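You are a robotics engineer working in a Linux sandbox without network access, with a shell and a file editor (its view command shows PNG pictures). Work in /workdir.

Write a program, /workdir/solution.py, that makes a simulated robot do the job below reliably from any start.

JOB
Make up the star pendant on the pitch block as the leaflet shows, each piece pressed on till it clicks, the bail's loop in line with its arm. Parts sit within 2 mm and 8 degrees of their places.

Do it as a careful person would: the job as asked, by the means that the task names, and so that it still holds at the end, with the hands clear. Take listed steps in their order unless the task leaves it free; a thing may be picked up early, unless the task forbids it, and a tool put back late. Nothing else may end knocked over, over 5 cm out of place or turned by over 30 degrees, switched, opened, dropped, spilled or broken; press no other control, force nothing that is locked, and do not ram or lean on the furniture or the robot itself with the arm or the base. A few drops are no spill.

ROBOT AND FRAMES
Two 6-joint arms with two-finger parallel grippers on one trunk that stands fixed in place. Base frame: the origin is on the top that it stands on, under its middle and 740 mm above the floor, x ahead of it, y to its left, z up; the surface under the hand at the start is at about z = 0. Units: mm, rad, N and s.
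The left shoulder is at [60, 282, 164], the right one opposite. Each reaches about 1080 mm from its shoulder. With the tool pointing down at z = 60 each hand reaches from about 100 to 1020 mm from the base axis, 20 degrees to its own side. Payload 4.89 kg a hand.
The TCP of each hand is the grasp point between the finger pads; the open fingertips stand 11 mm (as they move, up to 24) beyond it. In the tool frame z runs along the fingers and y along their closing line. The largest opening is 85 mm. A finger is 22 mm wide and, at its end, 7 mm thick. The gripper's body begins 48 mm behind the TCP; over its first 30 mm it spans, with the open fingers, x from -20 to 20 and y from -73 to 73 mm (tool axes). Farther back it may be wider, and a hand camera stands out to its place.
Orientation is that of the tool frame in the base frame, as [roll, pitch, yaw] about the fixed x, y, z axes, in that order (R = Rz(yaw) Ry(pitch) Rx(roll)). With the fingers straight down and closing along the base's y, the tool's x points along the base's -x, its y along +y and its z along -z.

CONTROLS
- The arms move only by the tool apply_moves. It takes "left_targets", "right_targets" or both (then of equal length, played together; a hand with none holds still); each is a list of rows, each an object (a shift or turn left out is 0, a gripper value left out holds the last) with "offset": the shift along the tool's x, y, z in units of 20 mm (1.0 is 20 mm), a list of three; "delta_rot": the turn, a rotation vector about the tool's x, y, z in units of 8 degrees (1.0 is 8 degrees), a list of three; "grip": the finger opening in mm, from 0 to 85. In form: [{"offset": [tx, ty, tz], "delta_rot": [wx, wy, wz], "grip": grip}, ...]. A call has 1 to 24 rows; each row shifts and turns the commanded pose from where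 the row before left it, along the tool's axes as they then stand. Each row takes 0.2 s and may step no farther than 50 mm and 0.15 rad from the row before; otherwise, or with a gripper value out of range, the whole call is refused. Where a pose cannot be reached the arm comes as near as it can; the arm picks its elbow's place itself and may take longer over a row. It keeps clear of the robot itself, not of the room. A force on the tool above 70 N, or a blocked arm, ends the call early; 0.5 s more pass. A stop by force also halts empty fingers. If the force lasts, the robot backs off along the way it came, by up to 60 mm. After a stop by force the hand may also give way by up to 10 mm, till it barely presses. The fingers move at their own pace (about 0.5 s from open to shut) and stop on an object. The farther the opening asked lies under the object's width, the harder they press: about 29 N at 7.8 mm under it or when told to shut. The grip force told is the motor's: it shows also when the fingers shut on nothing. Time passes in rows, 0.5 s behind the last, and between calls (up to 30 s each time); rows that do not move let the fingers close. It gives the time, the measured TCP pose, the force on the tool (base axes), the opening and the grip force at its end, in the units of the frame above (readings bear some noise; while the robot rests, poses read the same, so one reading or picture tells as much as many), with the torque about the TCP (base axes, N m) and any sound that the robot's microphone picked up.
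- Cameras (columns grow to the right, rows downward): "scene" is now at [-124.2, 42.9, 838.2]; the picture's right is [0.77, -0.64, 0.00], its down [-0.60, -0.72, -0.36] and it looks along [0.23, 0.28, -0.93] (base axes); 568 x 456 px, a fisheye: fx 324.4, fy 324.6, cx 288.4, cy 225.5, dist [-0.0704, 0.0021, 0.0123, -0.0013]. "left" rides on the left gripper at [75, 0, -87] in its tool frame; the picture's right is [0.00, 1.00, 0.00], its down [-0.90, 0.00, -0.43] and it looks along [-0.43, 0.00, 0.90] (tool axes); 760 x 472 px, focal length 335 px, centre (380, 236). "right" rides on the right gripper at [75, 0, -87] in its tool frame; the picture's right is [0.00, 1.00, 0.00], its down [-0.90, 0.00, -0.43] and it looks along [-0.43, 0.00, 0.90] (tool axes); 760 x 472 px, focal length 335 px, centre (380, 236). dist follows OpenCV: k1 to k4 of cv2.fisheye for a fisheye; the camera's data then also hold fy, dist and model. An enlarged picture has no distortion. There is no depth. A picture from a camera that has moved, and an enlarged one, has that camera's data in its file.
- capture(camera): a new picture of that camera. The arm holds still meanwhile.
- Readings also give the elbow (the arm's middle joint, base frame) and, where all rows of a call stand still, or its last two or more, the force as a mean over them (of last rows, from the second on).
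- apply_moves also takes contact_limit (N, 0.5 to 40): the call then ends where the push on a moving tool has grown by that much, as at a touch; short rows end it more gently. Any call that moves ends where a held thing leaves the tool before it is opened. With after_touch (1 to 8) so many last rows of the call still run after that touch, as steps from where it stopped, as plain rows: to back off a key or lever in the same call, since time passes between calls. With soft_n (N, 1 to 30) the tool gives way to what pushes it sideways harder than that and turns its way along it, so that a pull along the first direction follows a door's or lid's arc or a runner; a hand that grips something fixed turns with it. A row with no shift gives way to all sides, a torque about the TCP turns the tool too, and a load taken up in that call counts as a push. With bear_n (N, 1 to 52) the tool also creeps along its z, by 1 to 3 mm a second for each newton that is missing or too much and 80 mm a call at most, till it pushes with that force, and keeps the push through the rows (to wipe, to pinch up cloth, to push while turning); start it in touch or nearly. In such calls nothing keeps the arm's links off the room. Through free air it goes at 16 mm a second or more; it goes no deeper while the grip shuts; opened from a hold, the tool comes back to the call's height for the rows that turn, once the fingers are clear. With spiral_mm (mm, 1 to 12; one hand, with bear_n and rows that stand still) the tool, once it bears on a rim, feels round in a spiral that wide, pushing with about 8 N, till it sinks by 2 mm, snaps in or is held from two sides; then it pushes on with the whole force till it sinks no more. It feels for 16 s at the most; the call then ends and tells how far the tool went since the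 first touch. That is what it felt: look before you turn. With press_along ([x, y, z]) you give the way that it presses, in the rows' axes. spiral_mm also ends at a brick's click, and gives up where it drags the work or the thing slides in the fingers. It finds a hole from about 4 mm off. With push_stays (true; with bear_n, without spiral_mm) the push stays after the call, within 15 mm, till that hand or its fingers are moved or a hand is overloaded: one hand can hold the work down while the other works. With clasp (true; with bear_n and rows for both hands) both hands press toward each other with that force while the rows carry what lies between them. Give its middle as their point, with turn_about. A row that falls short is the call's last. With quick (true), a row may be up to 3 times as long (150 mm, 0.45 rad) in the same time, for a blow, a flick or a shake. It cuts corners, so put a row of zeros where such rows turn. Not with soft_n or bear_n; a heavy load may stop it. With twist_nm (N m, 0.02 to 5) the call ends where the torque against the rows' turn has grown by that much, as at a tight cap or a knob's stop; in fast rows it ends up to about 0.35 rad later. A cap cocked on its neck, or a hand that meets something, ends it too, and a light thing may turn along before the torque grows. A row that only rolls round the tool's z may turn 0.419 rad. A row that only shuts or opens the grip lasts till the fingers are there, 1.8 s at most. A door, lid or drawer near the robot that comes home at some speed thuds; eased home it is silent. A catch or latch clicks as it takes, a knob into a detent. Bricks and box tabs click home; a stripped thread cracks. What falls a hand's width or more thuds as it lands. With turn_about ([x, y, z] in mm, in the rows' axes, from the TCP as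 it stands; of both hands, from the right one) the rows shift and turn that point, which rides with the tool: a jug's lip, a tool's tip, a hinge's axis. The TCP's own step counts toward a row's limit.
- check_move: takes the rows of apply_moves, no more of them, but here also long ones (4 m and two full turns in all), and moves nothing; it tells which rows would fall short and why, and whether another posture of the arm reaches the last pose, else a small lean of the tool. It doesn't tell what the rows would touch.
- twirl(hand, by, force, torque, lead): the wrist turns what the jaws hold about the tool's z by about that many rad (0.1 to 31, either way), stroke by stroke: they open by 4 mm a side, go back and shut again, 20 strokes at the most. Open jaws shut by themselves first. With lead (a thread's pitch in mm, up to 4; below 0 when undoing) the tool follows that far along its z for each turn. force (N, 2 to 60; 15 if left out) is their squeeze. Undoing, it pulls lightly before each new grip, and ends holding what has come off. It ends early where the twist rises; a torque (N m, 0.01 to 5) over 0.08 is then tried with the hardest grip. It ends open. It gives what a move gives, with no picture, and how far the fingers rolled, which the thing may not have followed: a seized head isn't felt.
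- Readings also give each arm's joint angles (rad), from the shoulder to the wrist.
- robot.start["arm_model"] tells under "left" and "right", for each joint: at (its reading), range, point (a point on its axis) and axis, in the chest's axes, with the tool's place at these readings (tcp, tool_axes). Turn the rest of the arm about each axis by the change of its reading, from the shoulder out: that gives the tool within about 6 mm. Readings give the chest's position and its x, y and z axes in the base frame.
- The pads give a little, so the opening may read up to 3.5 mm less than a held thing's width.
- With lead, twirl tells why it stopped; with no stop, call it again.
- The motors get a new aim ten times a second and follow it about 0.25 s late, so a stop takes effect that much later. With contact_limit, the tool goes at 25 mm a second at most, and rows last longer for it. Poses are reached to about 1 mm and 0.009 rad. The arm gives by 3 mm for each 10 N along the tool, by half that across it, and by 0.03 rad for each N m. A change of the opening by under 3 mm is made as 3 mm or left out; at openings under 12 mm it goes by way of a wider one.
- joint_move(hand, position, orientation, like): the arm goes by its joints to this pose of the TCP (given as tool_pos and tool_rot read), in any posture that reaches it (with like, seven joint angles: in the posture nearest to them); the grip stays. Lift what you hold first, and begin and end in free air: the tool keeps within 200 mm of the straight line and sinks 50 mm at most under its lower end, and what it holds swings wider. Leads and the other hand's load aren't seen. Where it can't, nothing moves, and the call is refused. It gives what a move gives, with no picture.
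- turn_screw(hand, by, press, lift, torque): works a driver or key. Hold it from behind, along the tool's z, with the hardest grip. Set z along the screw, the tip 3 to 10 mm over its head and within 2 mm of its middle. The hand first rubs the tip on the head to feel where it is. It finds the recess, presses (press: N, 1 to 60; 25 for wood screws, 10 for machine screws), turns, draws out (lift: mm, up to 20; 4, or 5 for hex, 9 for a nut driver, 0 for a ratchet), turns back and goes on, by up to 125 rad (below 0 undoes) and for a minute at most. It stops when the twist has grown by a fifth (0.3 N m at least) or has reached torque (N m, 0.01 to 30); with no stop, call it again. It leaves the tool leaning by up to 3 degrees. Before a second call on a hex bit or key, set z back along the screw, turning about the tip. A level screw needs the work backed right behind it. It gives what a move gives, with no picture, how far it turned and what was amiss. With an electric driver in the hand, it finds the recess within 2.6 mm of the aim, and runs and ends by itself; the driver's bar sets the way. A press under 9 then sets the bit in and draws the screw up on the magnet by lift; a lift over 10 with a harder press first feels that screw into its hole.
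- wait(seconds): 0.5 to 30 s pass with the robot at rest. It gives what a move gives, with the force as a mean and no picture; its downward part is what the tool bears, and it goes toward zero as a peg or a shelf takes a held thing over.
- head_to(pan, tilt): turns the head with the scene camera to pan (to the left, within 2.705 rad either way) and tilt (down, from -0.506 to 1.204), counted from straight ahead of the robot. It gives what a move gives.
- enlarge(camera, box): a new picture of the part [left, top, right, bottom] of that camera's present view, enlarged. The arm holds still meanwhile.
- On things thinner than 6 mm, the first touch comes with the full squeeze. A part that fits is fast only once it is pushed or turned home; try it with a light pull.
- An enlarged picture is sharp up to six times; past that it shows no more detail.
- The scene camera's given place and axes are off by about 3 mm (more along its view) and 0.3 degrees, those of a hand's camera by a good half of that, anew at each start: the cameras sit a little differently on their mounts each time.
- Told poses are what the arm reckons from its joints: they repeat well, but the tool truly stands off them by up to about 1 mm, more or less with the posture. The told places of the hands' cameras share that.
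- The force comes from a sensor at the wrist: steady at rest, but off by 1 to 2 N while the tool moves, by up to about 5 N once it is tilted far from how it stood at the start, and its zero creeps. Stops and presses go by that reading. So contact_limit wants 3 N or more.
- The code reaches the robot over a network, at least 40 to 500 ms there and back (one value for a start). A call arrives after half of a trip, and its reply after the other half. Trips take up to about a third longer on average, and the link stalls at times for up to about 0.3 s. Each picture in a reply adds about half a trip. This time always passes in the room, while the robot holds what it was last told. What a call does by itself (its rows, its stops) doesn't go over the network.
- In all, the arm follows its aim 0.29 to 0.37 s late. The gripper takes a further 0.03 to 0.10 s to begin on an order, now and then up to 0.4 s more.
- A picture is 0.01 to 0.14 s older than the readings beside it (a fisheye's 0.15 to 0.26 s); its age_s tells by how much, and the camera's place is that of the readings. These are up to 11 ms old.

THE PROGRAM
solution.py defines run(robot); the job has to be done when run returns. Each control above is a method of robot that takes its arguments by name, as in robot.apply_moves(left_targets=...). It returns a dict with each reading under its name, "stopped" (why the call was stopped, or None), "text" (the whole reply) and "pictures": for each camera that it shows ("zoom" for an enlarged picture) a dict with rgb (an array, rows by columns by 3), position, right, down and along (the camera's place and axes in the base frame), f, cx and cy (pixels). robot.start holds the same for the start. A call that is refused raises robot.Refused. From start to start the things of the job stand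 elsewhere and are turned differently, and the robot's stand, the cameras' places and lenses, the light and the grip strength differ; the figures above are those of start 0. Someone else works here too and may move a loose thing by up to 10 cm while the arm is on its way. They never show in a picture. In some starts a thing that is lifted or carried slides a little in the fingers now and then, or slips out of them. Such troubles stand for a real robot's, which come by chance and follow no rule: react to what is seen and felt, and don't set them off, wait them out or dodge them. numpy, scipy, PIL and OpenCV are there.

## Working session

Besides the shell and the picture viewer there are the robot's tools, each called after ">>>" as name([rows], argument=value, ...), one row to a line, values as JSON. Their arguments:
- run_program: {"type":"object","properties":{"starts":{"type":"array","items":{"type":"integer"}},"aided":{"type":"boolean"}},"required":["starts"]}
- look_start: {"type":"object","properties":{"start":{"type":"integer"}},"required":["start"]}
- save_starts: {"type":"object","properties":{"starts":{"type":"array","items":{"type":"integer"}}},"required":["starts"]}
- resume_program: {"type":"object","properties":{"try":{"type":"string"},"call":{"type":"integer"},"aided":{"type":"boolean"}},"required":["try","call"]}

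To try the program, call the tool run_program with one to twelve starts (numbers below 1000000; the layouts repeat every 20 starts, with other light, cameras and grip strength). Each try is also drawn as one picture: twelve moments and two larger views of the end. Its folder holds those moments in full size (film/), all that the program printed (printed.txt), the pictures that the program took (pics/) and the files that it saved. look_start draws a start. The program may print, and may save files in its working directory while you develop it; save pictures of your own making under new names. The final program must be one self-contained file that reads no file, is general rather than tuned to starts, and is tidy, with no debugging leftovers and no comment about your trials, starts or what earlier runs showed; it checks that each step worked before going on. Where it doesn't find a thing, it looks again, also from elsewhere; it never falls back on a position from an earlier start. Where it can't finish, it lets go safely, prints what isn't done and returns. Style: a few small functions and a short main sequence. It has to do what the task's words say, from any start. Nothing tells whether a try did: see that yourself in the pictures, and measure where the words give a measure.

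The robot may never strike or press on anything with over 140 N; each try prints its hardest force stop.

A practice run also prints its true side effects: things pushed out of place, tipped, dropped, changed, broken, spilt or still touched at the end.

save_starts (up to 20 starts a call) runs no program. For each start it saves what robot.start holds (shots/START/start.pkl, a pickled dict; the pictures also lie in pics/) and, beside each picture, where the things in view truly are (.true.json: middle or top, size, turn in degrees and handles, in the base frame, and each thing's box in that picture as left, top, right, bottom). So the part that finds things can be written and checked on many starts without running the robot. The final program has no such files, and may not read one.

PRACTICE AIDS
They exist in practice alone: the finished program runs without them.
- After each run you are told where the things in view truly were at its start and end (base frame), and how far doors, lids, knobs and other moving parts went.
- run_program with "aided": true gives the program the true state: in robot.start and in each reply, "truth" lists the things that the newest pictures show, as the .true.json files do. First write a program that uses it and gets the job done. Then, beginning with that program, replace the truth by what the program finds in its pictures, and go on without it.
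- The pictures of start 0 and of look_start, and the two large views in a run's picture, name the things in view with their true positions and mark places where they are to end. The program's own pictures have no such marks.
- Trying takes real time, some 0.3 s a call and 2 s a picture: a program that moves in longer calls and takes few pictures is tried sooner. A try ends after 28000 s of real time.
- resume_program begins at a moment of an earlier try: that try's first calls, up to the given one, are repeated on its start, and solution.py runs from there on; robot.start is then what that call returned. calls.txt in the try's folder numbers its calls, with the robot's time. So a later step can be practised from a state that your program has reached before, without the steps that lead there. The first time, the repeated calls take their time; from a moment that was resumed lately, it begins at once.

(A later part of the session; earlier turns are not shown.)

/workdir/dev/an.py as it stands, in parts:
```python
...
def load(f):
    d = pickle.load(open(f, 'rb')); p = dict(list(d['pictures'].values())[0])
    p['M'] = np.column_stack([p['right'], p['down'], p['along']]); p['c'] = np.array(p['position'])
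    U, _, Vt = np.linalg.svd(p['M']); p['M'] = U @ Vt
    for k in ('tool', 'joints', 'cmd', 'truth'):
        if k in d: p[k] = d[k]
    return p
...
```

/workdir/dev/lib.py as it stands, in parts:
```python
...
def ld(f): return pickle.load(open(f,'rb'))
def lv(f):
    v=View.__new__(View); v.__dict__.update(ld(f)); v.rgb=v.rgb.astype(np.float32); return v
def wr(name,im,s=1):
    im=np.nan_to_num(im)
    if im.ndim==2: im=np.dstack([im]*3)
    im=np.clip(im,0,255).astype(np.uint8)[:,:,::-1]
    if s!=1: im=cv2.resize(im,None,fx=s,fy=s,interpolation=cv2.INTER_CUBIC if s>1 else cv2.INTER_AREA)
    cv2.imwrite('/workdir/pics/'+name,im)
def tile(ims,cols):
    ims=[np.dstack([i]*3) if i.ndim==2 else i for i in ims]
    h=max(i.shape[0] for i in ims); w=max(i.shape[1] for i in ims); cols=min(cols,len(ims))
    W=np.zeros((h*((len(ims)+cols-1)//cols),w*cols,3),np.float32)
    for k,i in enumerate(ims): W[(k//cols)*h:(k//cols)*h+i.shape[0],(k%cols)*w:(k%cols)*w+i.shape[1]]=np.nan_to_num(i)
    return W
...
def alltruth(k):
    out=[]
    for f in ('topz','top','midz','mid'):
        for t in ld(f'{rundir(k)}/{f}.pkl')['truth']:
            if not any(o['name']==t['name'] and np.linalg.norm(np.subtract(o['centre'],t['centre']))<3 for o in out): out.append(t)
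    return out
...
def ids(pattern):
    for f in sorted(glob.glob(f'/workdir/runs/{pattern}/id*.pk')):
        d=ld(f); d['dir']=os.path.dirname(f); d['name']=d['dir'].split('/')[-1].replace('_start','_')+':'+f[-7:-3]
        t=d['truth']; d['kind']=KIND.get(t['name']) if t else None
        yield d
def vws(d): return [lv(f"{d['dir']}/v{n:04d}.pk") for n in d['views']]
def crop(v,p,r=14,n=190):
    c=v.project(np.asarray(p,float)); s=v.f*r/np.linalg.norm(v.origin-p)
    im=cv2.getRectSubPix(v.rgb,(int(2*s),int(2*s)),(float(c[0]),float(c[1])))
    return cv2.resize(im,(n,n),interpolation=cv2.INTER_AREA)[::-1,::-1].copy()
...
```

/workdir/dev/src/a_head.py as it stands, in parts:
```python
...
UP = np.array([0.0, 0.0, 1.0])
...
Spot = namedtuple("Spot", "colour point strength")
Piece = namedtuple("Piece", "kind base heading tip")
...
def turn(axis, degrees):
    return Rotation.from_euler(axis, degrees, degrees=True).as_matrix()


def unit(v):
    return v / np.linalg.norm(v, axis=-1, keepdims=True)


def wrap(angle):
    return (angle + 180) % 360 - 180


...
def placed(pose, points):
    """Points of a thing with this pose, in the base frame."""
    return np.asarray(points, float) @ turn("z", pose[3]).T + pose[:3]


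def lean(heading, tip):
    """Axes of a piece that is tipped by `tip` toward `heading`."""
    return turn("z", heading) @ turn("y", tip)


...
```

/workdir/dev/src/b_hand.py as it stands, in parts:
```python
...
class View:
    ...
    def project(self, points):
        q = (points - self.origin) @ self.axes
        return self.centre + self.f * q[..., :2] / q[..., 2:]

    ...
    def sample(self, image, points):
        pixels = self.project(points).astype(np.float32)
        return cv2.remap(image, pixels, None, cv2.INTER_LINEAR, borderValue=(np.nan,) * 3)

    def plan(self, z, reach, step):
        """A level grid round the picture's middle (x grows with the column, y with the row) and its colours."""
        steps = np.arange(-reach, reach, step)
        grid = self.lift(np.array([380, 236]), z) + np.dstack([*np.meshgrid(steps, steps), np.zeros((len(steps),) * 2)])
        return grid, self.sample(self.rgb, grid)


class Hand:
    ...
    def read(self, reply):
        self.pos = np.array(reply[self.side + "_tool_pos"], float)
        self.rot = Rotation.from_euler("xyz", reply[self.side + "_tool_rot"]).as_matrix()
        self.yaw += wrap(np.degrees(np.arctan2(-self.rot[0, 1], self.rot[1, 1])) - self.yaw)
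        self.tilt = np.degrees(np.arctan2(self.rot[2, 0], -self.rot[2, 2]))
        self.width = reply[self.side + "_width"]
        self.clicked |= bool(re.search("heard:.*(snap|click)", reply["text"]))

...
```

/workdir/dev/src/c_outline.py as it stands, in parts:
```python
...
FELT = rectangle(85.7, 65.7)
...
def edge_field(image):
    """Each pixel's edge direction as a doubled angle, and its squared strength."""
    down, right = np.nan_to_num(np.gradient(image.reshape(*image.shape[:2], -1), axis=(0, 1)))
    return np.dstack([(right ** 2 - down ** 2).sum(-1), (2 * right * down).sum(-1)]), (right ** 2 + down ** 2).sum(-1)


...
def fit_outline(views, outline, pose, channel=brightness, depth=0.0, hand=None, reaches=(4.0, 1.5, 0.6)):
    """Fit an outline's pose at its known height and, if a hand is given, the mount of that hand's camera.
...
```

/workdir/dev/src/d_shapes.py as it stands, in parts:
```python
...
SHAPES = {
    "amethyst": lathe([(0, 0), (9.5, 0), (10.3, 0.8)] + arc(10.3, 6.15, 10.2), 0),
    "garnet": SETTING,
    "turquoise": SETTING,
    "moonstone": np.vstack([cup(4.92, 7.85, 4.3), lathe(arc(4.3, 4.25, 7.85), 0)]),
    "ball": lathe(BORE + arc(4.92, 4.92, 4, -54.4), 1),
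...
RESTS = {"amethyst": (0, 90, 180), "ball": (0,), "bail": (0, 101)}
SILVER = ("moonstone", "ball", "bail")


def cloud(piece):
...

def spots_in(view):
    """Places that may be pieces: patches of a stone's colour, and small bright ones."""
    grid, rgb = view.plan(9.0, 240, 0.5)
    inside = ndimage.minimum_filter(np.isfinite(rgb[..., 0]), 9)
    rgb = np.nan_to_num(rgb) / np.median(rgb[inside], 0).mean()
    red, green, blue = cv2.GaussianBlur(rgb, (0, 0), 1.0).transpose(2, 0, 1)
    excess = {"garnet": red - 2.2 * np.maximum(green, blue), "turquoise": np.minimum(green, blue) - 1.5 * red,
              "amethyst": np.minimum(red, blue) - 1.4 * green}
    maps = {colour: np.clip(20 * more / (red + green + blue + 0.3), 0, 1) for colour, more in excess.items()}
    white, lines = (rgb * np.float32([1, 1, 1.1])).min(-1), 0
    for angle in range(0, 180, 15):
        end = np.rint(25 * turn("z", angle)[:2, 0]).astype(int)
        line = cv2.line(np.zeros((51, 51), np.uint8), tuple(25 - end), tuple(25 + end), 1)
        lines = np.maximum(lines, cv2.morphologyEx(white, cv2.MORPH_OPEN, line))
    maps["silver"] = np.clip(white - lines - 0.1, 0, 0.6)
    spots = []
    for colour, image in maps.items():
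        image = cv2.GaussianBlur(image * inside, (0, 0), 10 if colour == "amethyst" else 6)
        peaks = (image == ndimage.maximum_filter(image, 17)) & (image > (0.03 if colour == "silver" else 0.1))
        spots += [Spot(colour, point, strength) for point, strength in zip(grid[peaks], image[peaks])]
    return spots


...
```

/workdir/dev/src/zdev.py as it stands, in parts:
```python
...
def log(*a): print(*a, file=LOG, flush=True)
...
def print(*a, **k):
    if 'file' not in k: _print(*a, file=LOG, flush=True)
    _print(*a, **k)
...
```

```bash
cd /workdir/dev; python - <<'E'
s=open('src/d_shapes.py').read()
a=s.index('def spots_in(view):')
s=s[:a]+'''def tints(rgb):
    """How much each pixel shows each stone's colour, from 0 to 1; the picture's usual brightness is 1."""
    red, green, blue = cv2.GaussianBlur(rgb, (0, 0), 1.0).transpose(2, 0, 1)
    excess = {"garnet": red - 2.2 * np.maximum(green, blue), "turquoise": np.minimum(green, blue) - 1.5 * red,
              "amethyst": np.minimum(red, blue) - 1.4 * green}
    return {colour: np.clip(20 * more / (red + green + blue + 0.3), 0, 1) for colour, more in excess.items()}


def spots_in(view):
    """Places that may be pieces: small patches of a stone's colour, and small bright ones."""
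    grid, rgb = view.plan(9.0, 240, 0.5)
    inside = ndimage.minimum_filter(np.isfinite(rgb[..., 0]), 9)
    rgb = np.nan_to_num(rgb) / np.median(rgb[inside], 0).mean()
    maps = {colour: cv2.morphologyEx(image, cv2.MORPH_TOPHAT, np.ones((51, 51))) for colour, image in tints(rgb).items()}
    white, lines = (rgb * np.float32([1, 1, 1.1])).min(-1), 0
    for angle in range(0, 180, 15):
        end = np.rint(25 * turn("z", angle)[:2, 0]).astype(int)
        line = cv2.line(np.zeros((51, 51), np.uint8), tuple(25 - end), tuple(25 + end), 1)
        lines = np.maximum(lines, cv2.morphologyEx(white, cv2.MORPH_OPEN, line))
    maps["silver"] = np.clip(white - lines - 0.1, 0, 0.6)
    spots = []
    for colour, image in maps.items():
        image = cv2.GaussianBlur(image * inside, (0, 0), 10 if colour == "amethyst" else 6)
        peaks = (image == ndimage.maximum_filter(image, 17)) & (image > (0.03 if colour == "silver" else 0.1))
        spots += [Spot(colour, point, strength) for point, strength in zip(grid[peaks], image[peaks])]
    return spots


def sharp_edges(image, blur, faint):
    """Directions of the sharp edges, as doubled angles; faint ones count nearly as much as strong ones."""
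    field, strength = edge_field(cv2.GaussianBlur(image, (0, 0), blur) - cv2.GaussianBlur(image, (0, 0), 2.5 * blur))
    return field / (ndimage.maximum_filter(strength, 7) + faint ** 2)[..., None]


def features(view, colour):
    """A close-up's edges and its patches of this colour, at half size."""
    image = np.log(view.rgb + 15)
    patches = image[..., 2] - K * image[..., 0] if colour == "silver" else tints(view.rgb / np.median(view.rgb))[colour] + image[..., 0] / 50
    return [cv2.resize(part, (380, 236), interpolation=cv2.INTER_AREA) for part in (sharp_edges(image, 1.1, 0.008), patches)]


def sketch(view, piece):
    """The features that a piece would show, and the corner of that part of the halved picture.

    Polished metal is pale where it mirrors the room above the table."""
    shape, axes, eye = SHAPES[piece.kind], lean(piece.heading, piece.tip), unit(view.origin - piece.base)
    shape = shape[shape[:, 3:6] @ (axes.T @ eye) > -0.1]
    shape = shape[np.argsort(shape[:, :3] @ (axes.T @ eye))]
    normals, metal = shape[:, 3:6] @ axes.T, shape[:, 6]
    pale = (2 * (normals @ eye) * normals[:, 2] - eye[2] > -0.25) * (piece.kind in SILVER)
    pixels = np.rint((view.project(shape[:, :3] @ axes.T + piece.base) - 0.5) / 2).astype(int)
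    corner = pixels.min(0) - 10
    shade, patches = np.zeros((2, *(pixels.max(0) - corner + 11)[::-1]), np.float32)
    columns, rows = (pixels - corner).T
    shade[rows, columns], patches[rows, columns] = 2 - metal + 0.7 * normals @ eye, np.maximum(1 - metal, pale)
    return sharp_edges(shade, 0.7, 0.06), patches, corner


def match(views, seen, guesses, side, up, step):
    """The guess that best meets the features seen when shifted within `side` and `up`: its score and the piece."""
    across, upward = np.arange(-side, side + 1e-6, step), np.arange(-up, up + 1e-6, step)
    shifts = np.stack(np.meshgrid(across, across, upward), -1).reshape(len(across), -1, 3)
    moves = [(view.project(guesses[0].base + shifts) - view.project(guesses[0].base)) / 2 for view in views]
    best = -np.inf, None
    for guess in guesses:
        total = 0
        for view, (seen_edges, seen_patches), move in zip(views, seen, moves):
            edges, patches, corner = sketch(view, guess)
            scores = cv2.matchTemplate(seen_edges, edges, cv2.TM_CCORR) - 0.12 * np.linalg.norm(edges, axis=-1).sum()
            scores += 60 * cv2.matchTemplate(seen_patches, patches, cv2.TM_CCOEFF_NORMED)
            total += cv2.remap(scores, (move + corner).astype(np.float32), None, cv2.INTER_CUBIC, borderValue=-99) / len(views)
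        if total.max() > best[0]:
            best = total.max(), guess._replace(base=guess.base + shifts.reshape(-1, 3)[total.argmax()])
    return best


def resting(kind, heading, tip, point):
    """A piece that lies on the floor at this point."""
    points = SHAPES[kind][:, :3] @ lean(heading, tip).T
    return Piece(kind, point - [*(points.min(0) + points.max(0))[:2] / 2, points[:, 2].min()], heading, tip)


def middle(piece):
    """The point of the floor under the middle of a piece."""
    return piece.base - resting(piece.kind, piece.heading, piece.tip, np.zeros(3)).base


def fit_piece(views, seen, kind, point):
    """How a piece of this kind would lie near this point of the floor: its score and the piece."""
    guesses = [resting(kind, heading, tip, point) for tip in RESTS.get(kind, (0, 90))
               for heading in (range(0, 360, 15) if 0 < tip < 180 else range(0, 180, 15) if kind == "bail" else [0])]
    _, rough = match(views, seen, guesses, 8, 1.25, 0.25)
    swings = np.arange(-9, 10, 1.5) if 0 < rough.tip < 180 or kind == "bail" else [0]
    return match(views, seen, [resting(kind, rough.heading + swing, rough.tip, middle(rough)) for swing in swings], 0.8, 0.6, 0.05)


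def rim_edge(view, centre, heading):
    """How sharp an edge the view shows along the rim of the flat of a ball that is tipped this way."""
    axis, eye = lean(heading, TIPPED_BALL)[:, 2], unit(view.origin - centre)
    near, swing = unit(eye - axis * (axis @ eye)), np.linspace(-0.9, 0.9, 40)[:, None, None]
    rim = centre + 2.87 * (np.cos(swing) * near + np.sin(swing) * np.cross(axis, near))
    profiles = np.log(view.sample(view.rgb, rim - axis * np.arange(3, 5, 0.03)[:, None]) + 15).mean(-1)
    fall = np.subtract(*(ndimage.gaussian_filter1d(profiles, blur, order=1) for blur in (1.5, 5)))[:, 22:45]
    return abs((np.sign(fall) * np.sqrt(abs(fall))).mean(0)).max() if axis @ eye < 0.3 else np.nan


def ball_attitude(views, ball):
    """A ball shows its flat only when it has tipped over."""
    sharpness = np.ma.masked_invalid([[rim_edge(view, ball.base + UP * 4, heading) for view in views] for heading in range(0, 360, 3)]).mean(1)
    return ball._replace(heading=3 * sharpness.argmax(), tip=TIPPED_BALL) if sharpness.max() > 0.18 else ball


def identify(views, colour, point):
    """The piece that the close-ups show near this point of the floor, if any."""
    seen = [features(view, colour) for view in views]
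    score, piece = max((fit_piece(views, seen, kind, point) for kind in (SILVER if colour == "silver" else [colour])), key=lambda fit: fit[0])
    if score > 35:
        centre = np.r_[middle(piece)[:2], point[2]]
        piece = ball_attitude(views, piece) if piece.kind == "ball" else piece
        return resting(piece.kind, piece.heading, piece.tip, centre)

'''
s=s.replace('SILVER = ("moonstone", "ball", "bail")','SILVER = ("moonstone", "ball", "bail")\nTIPPED_BALL = 85\nK = 0')
open('src/d_shapes.py','w').write(s)
E
cat > r5.py <<'E'
import lib
from lib import *
import time, sys
from multiprocessing import Pool
cv2.setNumThreads(1)
R=ld('r1.pk')
def work(x):
    d,r,_=x; V=vws(d); o=[]
    kind=d['kind'] or 'ball'
    if d['name'][4:]=='113:0059': return None
    for lib.K in (0,.3,.5,.7,.85):
        seen=[features(v,'silver') for v in V]
        if kind=='ball': s,p=fit_piece(V,seen,kind,d['point'])
        else:
            g=Piece(*r[kind,d['truth']['tilt']][2]); s,p=match(V,seen,[g],.8,.6,.1)
        o.append(s)
    return d['name'],d['kind'],o
if __name__=='__main__':
    with Pool(2) as P: O=[o for o in P.map(work,R) if o]
    for k in (None,'ball','moonstone','bail'):
        A=np.array([o[2] for o in O if o[1]==k]); print(k); print(np.sort(A,0)[-5:] if k is None else np.sort(A,0)[:5])
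E
time python r5.py
```

```text
None
[[-5.55 -7.   -7.29 -5.3  -1.93]
 [-5.24 -6.6  -6.83 -4.96 -1.67]
 [-4.99 -5.74 -6.78 -2.39 -0.61]
 [-3.29 -4.42 -5.45 -1.77  0.7 ]
 [-2.7  -3.95 -4.65 -0.53  4.05]]
ball
[[41.17 41.33 40.77 38.68 14.52]
 [41.72 41.44 41.28 40.32 16.26]
 [44.85 45.23 45.39 44.66 18.76]
 [46.2  46.27 46.2  45.65 22.96]
 [47.8  48.34 48.01 45.82 27.33]]
moonstone
[[57.66 56.22 53.93 47.08 26.38]
 [68.83 68.3  66.62 61.16 33.13]
 [69.31 68.78 68.39 61.84 42.22]
 [73.34 71.94 69.63 66.87 55.14]
 [79.07 79.34 79.38 76.97 56.76]]
bail
[[66.13 67.41 67.76 64.39 38.1 ]
 [69.44 68.81 68.68 69.3  41.02]
 [78.85 78.14 76.58 69.42 51.75]
 [81.82 80.34 77.86 70.02 62.47]
 [82.96 82.42 81.48 78.33 65.66]]
real	0m52.755s
user	1m27.406s
sys	0m13.504s
```

```bash
cd /workdir/dev; sed -i 's/ - K \* image\[..., 0\]//; /^K = 0/d; s/if score > 35:/if score > 22:/' src/d_shapes.py; cat > r6.py <<'E'
import lib
from lib import *
import time, sys
from multiprocessing import Pool
cv2.setNumThreads(1)
_fp=fit_piece; S={}
def fp(views,seen,kind,point):
    r=_fp(views,seen,kind,point); S[kind]=r[0]; return r
lib.fit_piece=fp
def work(d):
    S.clear(); p=identify(vws(d),d['colour'],d['point']); return d,p and tuple(p),dict(S)
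def report(O,all=False):
    st={}
    for d,p,s in O:
        t=d['truth']; p=p and Piece(*p); best=max(s.values()); second=sorted(s.values())[-2] if len(s)>1 else -99
        ok=(p and p.kind)==d['kind'] and (not p or abs(p.tip-t['tilt'])<12)
        e=middle(p)[:2]-t['centre'][:2] if p and t else np.zeros(2)
        if ok: st.setdefault(d['kind'],[]).append((best,best-second,*e))
        if not ok or all or np.hypot(*e)>1.6: print('OK ' if ok else 'BAD',d['name'],d['colour'],d['point'],t and (t['name'],t['centre'],t['tilt']),p and (p.kind,middle(p),p.tip),{k:round(float(v)) for k,v in s.items()})
    for k,v in st.items():
        v=np.array(v); print(k,len(v),'score',v[:,0].min().round(),v[:,0].max().round(),'margin',v[:,1].min().round(),'err',v[:,2:].mean(0),v[:,2:].std(0))
if __name__=='__main__':
    D=[d for pat in sys.argv[1:] for d in ids(pat)]
    with Pool(2) as P: O=P.map(work,D,2)
    report(O)
E
time python r6.py '016*'
```

```text
OK  016_107:0055 silver [266.47 -95.41   6.  ] ('bail', [263.0, -95.0, 9.0], 101) ('bail', array([264.62, -94.71,   6.  ]), 101) {'moonstone': 31, 'ball': 18, 'bail': 97}
OK  016_111:0035 silver [290.21 -21.14   6.  ] ('moonstone setting', [288.0, -20.0, 11.0], 90) ('moonstone', array([290.01, -21.59,   6.  ]), 90) {'moonstone': 91, 'ball': 31, 'bail': -6}
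OK  016_111:0072 silver [387.69 -15.79   0.  ] ('drilled silver ball', [385.0, -14.0, 4.0], 0) ('ball', array([386.69, -14.89,   0.  ]), 0) {'moonstone': 15, 'ball': 55, 'bail': -4}
BAD 016_112:0029 amethyst [ 209.28 -205.78    0.  ] ('amethyst', [211.0, -204.0, 9.0], 169) None {'amethyst': 4}
OK  016_113:0029 amethyst [280.02 -76.21   6.  ] ('amethyst', [278.0, -74.0, 15.0], 0) ('amethyst', array([279.57, -74.51,   6.  ]), 0) {'amethyst': 83}
OK  016_113:0053 silver [ 307.31 -147.67    6.  ] ('drilled silver ball', [306.0, -147.0, 10.0], 0) ('ball', array([ 307.56, -147.77,    6.  ]), 0) {'moonstone': 27, 'ball': 69, 'bail': 14}
BAD 016_113:0059 silver [ 194.79 -161.44    0.  ] ('drilled silver ball', [194.0, -159.0, 10.0], 0) ('moonstone', array([ 195.24, -158.94,    0.  ]), 0) {'moonstone': 35, 'ball': 29, 'bail': -8}
OK  016_119:0041 silver [231.12 -48.76   6.  ] ('moonstone setting', [233.0, -50.0, 11.0], 90) ('moonstone', array([233.27, -47.81,   6.  ]), 90) {'moonstone': 84, 'ball': 39, 'bail': -1}
OK  016_119:0053 silver [ 308.53 -130.14    6.  ] ('drilled silver ball', [310.0, -131.0, 10.0], 0) ('ball', array([ 309.13, -129.64,    6.  ]), 0) {'moonstone': 37, 'ball': 77, 'bail': 18}
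OK  016_119:0065 silver [ 208.29 -102.85    6.  ] ('bail', [211.0, -104.0, 16.0], 0) ('bail', array([ 210.04, -102.7 ,    6.  ]), 0) {'moonstone': 17, 'ball': 24, 'bail': 87}
OK  016_127:0049 silver [224.86 -65.78   6.  ] ('moonstone setting', [225.0, -65.0, 11.0], 90) ('moonstone', array([223.46, -67.48,   6.  ]), 90) {'moonstone': 58, 'ball': 31, 'bail': -4}
OK  016_141:0048 silver [279.31 -45.87   6.  ] ('bail', [277.0, -42.0, 9.0], 101) ('bail', array([278.61, -43.87,   6.  ]), 101) {'moonstone': 18, 'ball': 21, 'bail': 85}
OK  016_141:0054 silver [284.27 -80.6    6.  ] ('drilled silver ball', [283.0, -80.0, 11.0], 85) ('ball', array([284.97, -80.65,   6.  ]), 85) {'moonstone': 20, 'ball': 63, 'bail': 9}
OK  016_141:0072 silver [209.85 -28.77   0.  ] ('moonstone setting', [212.0, -27.0, 5.0], 90) ('moonstone', array([214.  , -27.57,   0.  ]), 90) {'moonstone': 77, 'ball': 31, 'bail': -15}
OK  016_141:0078 silver [ 356.45 -179.4     0.  ] ('drilled silver ball', [357.0, -179.0, 4.0], 0) ('ball', array([ 358.25, -180.05,    0.  ]), 0) {'moonstone': 11, 'ball': 46, 'bail': -16}
amethyst 9 score 62.0 104.0 margin 161.0 err [0.16 0.03] [1.03 0.66]
turquoise 9 score 103.0 129.0 margin 202.0 err [0.27 0.2 ] [0.78 0.75]
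bail 10 score 64.0 101.0 margin 50.0 err [ 0.48 -0.52] [0.86 0.93]
ball 38 score 41.0 91.0 margin 29.0 err [0.36 0.04] [0.87 0.7 ]
moonstone 10 score 58.0 91.0 margin 27.0 err [ 0.39 -0.12] [1.2  1.32]
None 26 score -25.0 -3.0 margin 2.0 err [0. 0.] [0. 0.]
garnet 10 score 91.0 116.0 margin 190.0 err [0.24 0.09] [1.01 0.54]
real	2m47.164s
user	5m23.731s
sys	0m3.050s
```

```bash
cd /workdir/dev; python - <<'E'
from lib import *
for k in (101,107,111,112,113,119,121,127,141,147):
    D=f'/workdir/runs/016_start{k}'; s=ld(glob.glob(D+'/s0*.pk')[0]); T=alltruth(k%20)
    g=lambda n:[t for t in T if t['name']==n][0]
    b,t=g('pitch block'),g('stone tray')
    print(k,'block',s['block'][:2]-b['centre'][:2],'%.1f'%wrap(s['block'][3]-b['yaw']),'tray',s['tray'][:2]-t['centre'][:2],'%.1f'%wrap(s['tray'][3]-t['yaw']),'mount',s['mR'])
s=ld(glob.glob('/workdir/runs/016_start113/s0*.pk')[0]); print((np.array([194,-159,0])-s['tray'][:3])@turn('z',s['tray'][3]), g('stone tray'))
ims=[]
for d in ids('016_start11[23]'):
    if d['name'][4:] in('112:0029','113:0059'):
        print(d['truth']); ims+=[crop(v,np.array(d['truth']['centre'],float),17,330) for v in vws(d)]
wr('a.png',tile(ims,3))
for k in (12,16): print([t for t in alltruth(k) if t['name']=='amethyst'])
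E
```

```text
101 block [1.49 1.  ] -0.2 tray [-1.5   1.04] 0.2 mount [-0.34  0.53  1.07  0.24  0.08 -0.21]
107 block [ 3.02 -0.24] 0.5 tray [-0.21 -1.33] 0.1 mount [ 1.14  1.   -1.98  0.3  -0.29 -0.09]
111 block [ 3.33 -0.54] -0.5 tray [ 1.85 -1.36] -0.3 mount [ 0.01  2.59  1.1  -0.1   0.02 -0.14]
112 block [ 2.6  -0.21] -0.3 tray [ 0.14 -0.53] -0.3 mount [ 2.28 -0.97  0.52  0.27 -0.17 -0.05]
113 block [ 3.55 -0.86] 0.2 tray [0.9  3.47] -0.1 mount [-0.42 -0.14  1.48  0.03 -0.52 -0.03]
119 block [0.46 0.74] 0.5 tray [-1.96  0.82] 0.3 mount [-0.42  0.31  0.86  0.28 -0.09 -0.11]
121 block [1.02 0.3 ] -0.4 tray [-1.87 -0.73] 0.3 mount [ 1.57  1.07  1.42  0.26 -0.14  0.12]
127 block [ 1.39 -1.56] 0.5 tray [-1.45 -1.49] 0.1 mount [-0.8   0.8  -0.63  0.46 -0.19  0.08]
141 block [ 2.99 -0.32] -0.2 tray [-0.28 -0.38] 0.1 mount [ 0.68  1.11  1.66  0.57  0.19 -0.11]
147 block [2.12 0.2 ] 0.6 tray [-1.14  0.74] 0.2 mount [-1.73 -0.01 -2.99  0.04  0.13 -0.24]
[ 87.58 -59.74  -6.  ] {'name': 'stone tray', 'centre': [253.0, -125.0, 7.0], 'size': [190.0, 150.0, 13.0], 'yaw': -90.0, 'tilt': 0, 'foot_top_z': [0.0, 13.0]}
{'name': 'amethyst', 'centre': [211.0, -204.0, 9.0], 'size': [21.0, 21.0, 17.0], 'yaw': -79.0, 'tilt': 169, 'foot_top_z': [-2.0, 19.0]}
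{'name': 'drilled silver ball', 'centre': [194.0, -159.0, 10.0], 'size': [10.0, 10.0, 9.0], 'yaw': -65.0, 'tilt': 0, 'foot_top_z': [6.0, 15.0]}
[{'name': 'amethyst', 'centre': [211.0, -204.0, 9.0], 'size': [21.0, 21.0, 17.0], 'yaw': -79.0, 'tilt': 169, 'foot_top_z': [-2.0, 19.0]}]
[{'name': 'amethyst', 'centre': [180.0, -124.0, 9.0], 'size': [21.0, 21.0, 17.0], 'yaw': -164.0, 'tilt': 180, 'foot_top_z': [0.0, 17.0]}]
```

View /workdir/pics/a.png

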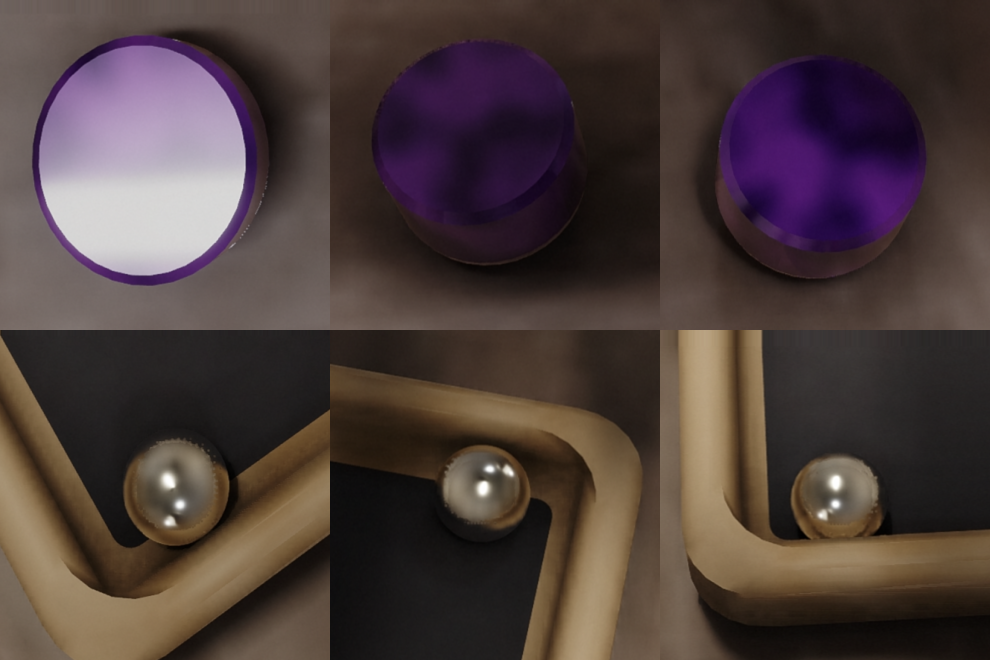

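```bash
cd /workdir/dev; cat > r7.py <<'E'
from lib import *
CH={'dark':darkness,'cool':lambda c:np.log(c[...,2]+10)-np.log(c[...,0]+10),'logr':lambda c:-np.log(c[...,0]+5),'mix':lambda c:np.log(c[...,2]+10)-2*np.log(c[...,0]+10)}
ims=[];A=[]
for D in sorted(glob.glob('/workdir/runs/01[56]*')):
    k=int(D.split('start')[1]); f=sorted(glob.glob(D+'/s0*.pk'))[0]; s=ld(f); v=lv(f.replace('/s0','/v0'))
    t=[t for t in alltruth(k%20) if t['name']=='stone tray'][0]; o=[]
    for n,c in CH.items():
        p,sh=fit_outline([v],FELT,s['tray']+[1,1,0,.5],c); o+=[*(p[:2]-t['centre'][:2]),sh]
    print(k,np.array(o))
    if k in(113,119): 
        im=v.rgb.copy()
        for q in v.project(placed(s['tray'],FELT[0][::4])): im[int(q[1]+.5),int(q[0]+.5)]=[0,255,0]
        c=v.project(s['tray'][:3]).astype(int); ims.append(im[max(c[1]-200,0):c[1]+200,c[0]-210:c[0]+210]*1.5)
wr('a.png',tile(ims,2),1.6)
E
python r7.py
```

```text
0 [-0.32 -1.15  0.6  -1.31 -0.68  0.47 -0.76 -1.12  0.84 -0.69 -1.13  0.98]
1 [-0.55 -1.    0.45 -0.95 -0.95  0.85 -0.58 -0.99  0.44 -1.22 -1.26  0.47]
101 [-1.51  1.05  0.65 -1.45  0.73  0.48 -1.48  1.07  0.79 -1.47  1.08  0.83]
107 [-0.17 -1.33  0.6  -0.05 -1.53  0.69 -0.12 -1.43  0.8  -0.1  -1.45  0.96]
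111 [ 1.85 -1.32  0.47  1.93 -1.32  0.93  1.76 -1.09  0.46  1.76 -1.24  0.55]
112 [ 0.13 -0.53  0.49 -0.21 -0.18  0.55  0.   -0.43  0.65 -0.18 -0.36  0.94]
113 [0.9  3.47 0.54 1.32 1.82 0.43 0.91 3.49 0.51 0.93 3.11 0.48]
119 [-1.96  0.82  0.94 -2.54  1.34  0.46 -1.93  0.82  0.96 -1.87  0.85  0.92]
121 [-1.93 -0.55  0.61 -3.18 -1.54  0.52 -1.93 -0.58  0.63 -1.89 -0.59  0.69]
127 [-1.45 -1.97  0.49 -1.18 -1.81  0.64 -1.27 -1.61  0.47 -1.26 -1.66  0.62]
141 [-0.28 -0.38  0.74 -0.18 -0.57  0.54 -0.22 -0.4   0.87 -0.23 -0.4   0.9 ]
147 [-1.13  0.74  0.98 -1.86 -0.08  0.64 -1.12  0.76  0.93 -1.12  0.74  0.85]
```

View /workdir/pics/a.png

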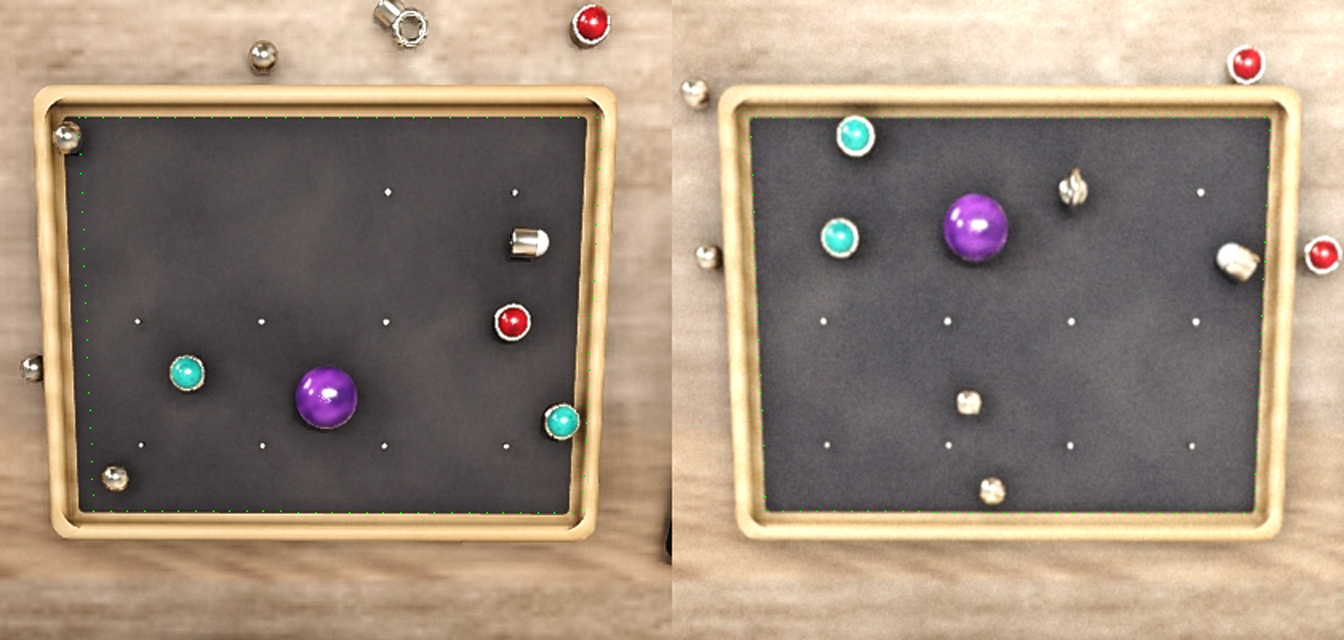

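```bash
cd /workdir/dev; python - <<'E'
from lib import *
import json
c=json.load(open('/workdir/start0/pics/000_scene.json')); print({k:v for k,v in c.items()})
K=np.array([[c['f'] if 'f' in c else c['fx'],0,c['cx']],[0,c['fy'],c['cy']],[0,0,1]])
for p in [(170,157),(555,268),(422,447),(268,85),(510,232)]:
    u=cv2.fisheye.undistortPoints(np.float64([[p]]),K,np.float64(c['dist']))[0,0]
    r=np.array(c['right'])*u[0]+np.array(c['down'])*u[1]+np.array(c['along']); o=np.array(c['position']); print(p,o-r*o[2]/r[2])
for k in range(20):
    T=alltruth(k); g=lambda n:[t for t in T if t['name']==n][0]
    S=[t['centre'] for t in T if t['size'][0]<30]; S=np.array(S)
    print(k,'leaf',g('leaflet')['centre'][:2],g('leaflet')['yaw'],'tray',g('stone tray')['centre'][:2],g('stone tray')['yaw'],'block',g('pitch block')['centre'][:2],'pieces',S.min(0)[:2],S.max(0)[:2])
E
ls /workdir/shots 2>/dev/null | head -30
```

```text
{'position': [-124.2, 42.9, 838.2], 'right': [0.768, -0.6404, 0.0], 'down': [-0.5969, -0.7158, -0.3624], 'along': [0.2321, 0.2783, -0.932], 'f': 324.4, 'cx': 288.4, 'cy': 225.5, 'fy': 324.6, 'dist': [-0.0704, 0.0021, 0.0123, -0.0013], 'model': 'fisheye', 'age_s': 0.23}
(170, 157) [-59.55 727.3    0.  ]
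(555, 268) [ 735.44 -469.56    0.  ]
(422, 447) [ -54.27 -458.18    0.  ]
(268, 85) [382.29 767.59   0.  ]
(510, 232) [ 653.22 -212.14    0.  ]
0 leaf [535.0, 170.0] -89.0 tray [303.0, -75.0] -90.0 block [312.0, 141.0] pieces [ 207. -138.] [385.  31.]
1 leaf [543.0, 162.0] -78.0 tray [303.0, -75.0] -90.0 block [303.0, 115.0] pieces [ 212. -179.] [363.   2.]
2 leaf [544.0, 101.0] -93.0 tray [303.0, -95.0] -78.0 block [318.0, 119.0] pieces [ 196. -174.] [382.  22.]
3 leaf [538.0, 89.0] -81.0 tray [303.0, -175.0] -90.0 block [298.0, 38.0] pieces [ 221. -276.] [387. -60.]
4 leaf [548.0, 199.0] -96.0 tray [303.0, -75.0] -90.0 block [323.0, 144.0] pieces [ 211. -205.] [386.  30.]
5 leaf [433.0, 84.0] -83.0 tray [203.0, -75.0] -90.0 block [199.0, 135.0] pieces [ 109. -180.] [285.  29.]
6 leaf [549.0, 153.0] -89.0 tray [303.0, -75.0] -90.0 block [303.0, 110.0] pieces [ 215. -180.] [392.   7.]
7 leaf [491.0, 36.0] -97.0 tray [253.0, -125.0] -90.0 block [269.0, 104.0] pieces [ 225. -205.] [376. -20.]
8 leaf [546.0, 26.0] -86.0 tray [303.0, -75.0] -90.0 block [304.0, 142.0] pieces [ 214. -155.] [429.  33.]
9 leaf [534.0, 56.0] -94.0 tray [303.0, -75.0] -90.0 block [303.0, 151.0] pieces [ 214. -180.] [387.  28.]
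10 leaf [544.0, 82.0] -98.0 tray [303.0, -75.0] -90.0 block [307.0, 138.0] pieces [ 209. -142.] [383.  29.]
11 leaf [533.0, 156.0] -95.0 tray [303.0, -75.0] -90.0 block [317.0, 149.0] pieces [ 208. -138.] [385.  30.]
12 leaf [546.0, 2.0] -80.0 tray [311.0, -70.0] -89.0 block [318.0, 154.0] pieces [ 211. -204.] [392.  18.]
13 leaf [491.0, 65.0] -97.0 tray [253.0, -75.0] -90.0 block [267.0, 124.0] pieces [ 158. -175.] [306.  11.]
14 leaf [532.0, 55.0] -90.0 tray [303.0, -125.0] -90.0 block [313.0, 94.0] pieces [ 206. -227.] [386. -19.]
15 leaf [545.0, 159.0] -100.0 tray [303.0, -75.0] -90.0 block [312.0, 140.0] pieces [ 220. -151.] [352.   8.]
16 leaf [527.0, 108.0] -88.0 tray [303.0, -75.0] -90.0 block [318.0, 146.0] pieces [ 180. -156.] [362.  26.]
17 leaf [519.0, 139.0] -91.0 tray [303.0, -75.0] -90.0 block [319.0, 126.0] pieces [ 207. -179.] [354.  29.]
18 leaf [543.0, 65.0] -98.0 tray [303.0, -75.0] -90.0 block [305.0, 152.0] pieces [ 220. -156.] [399.  27.]
19 leaf [488.0, 35.0] -95.0 tray [253.0, -125.0] -90.0 block [278.0, 95.0] pieces [ 171. -229.] [310. -20.]
0
1
10
11
12
13
14
15
16
17
18
19
2
3
4
5
6
7
8
9
```

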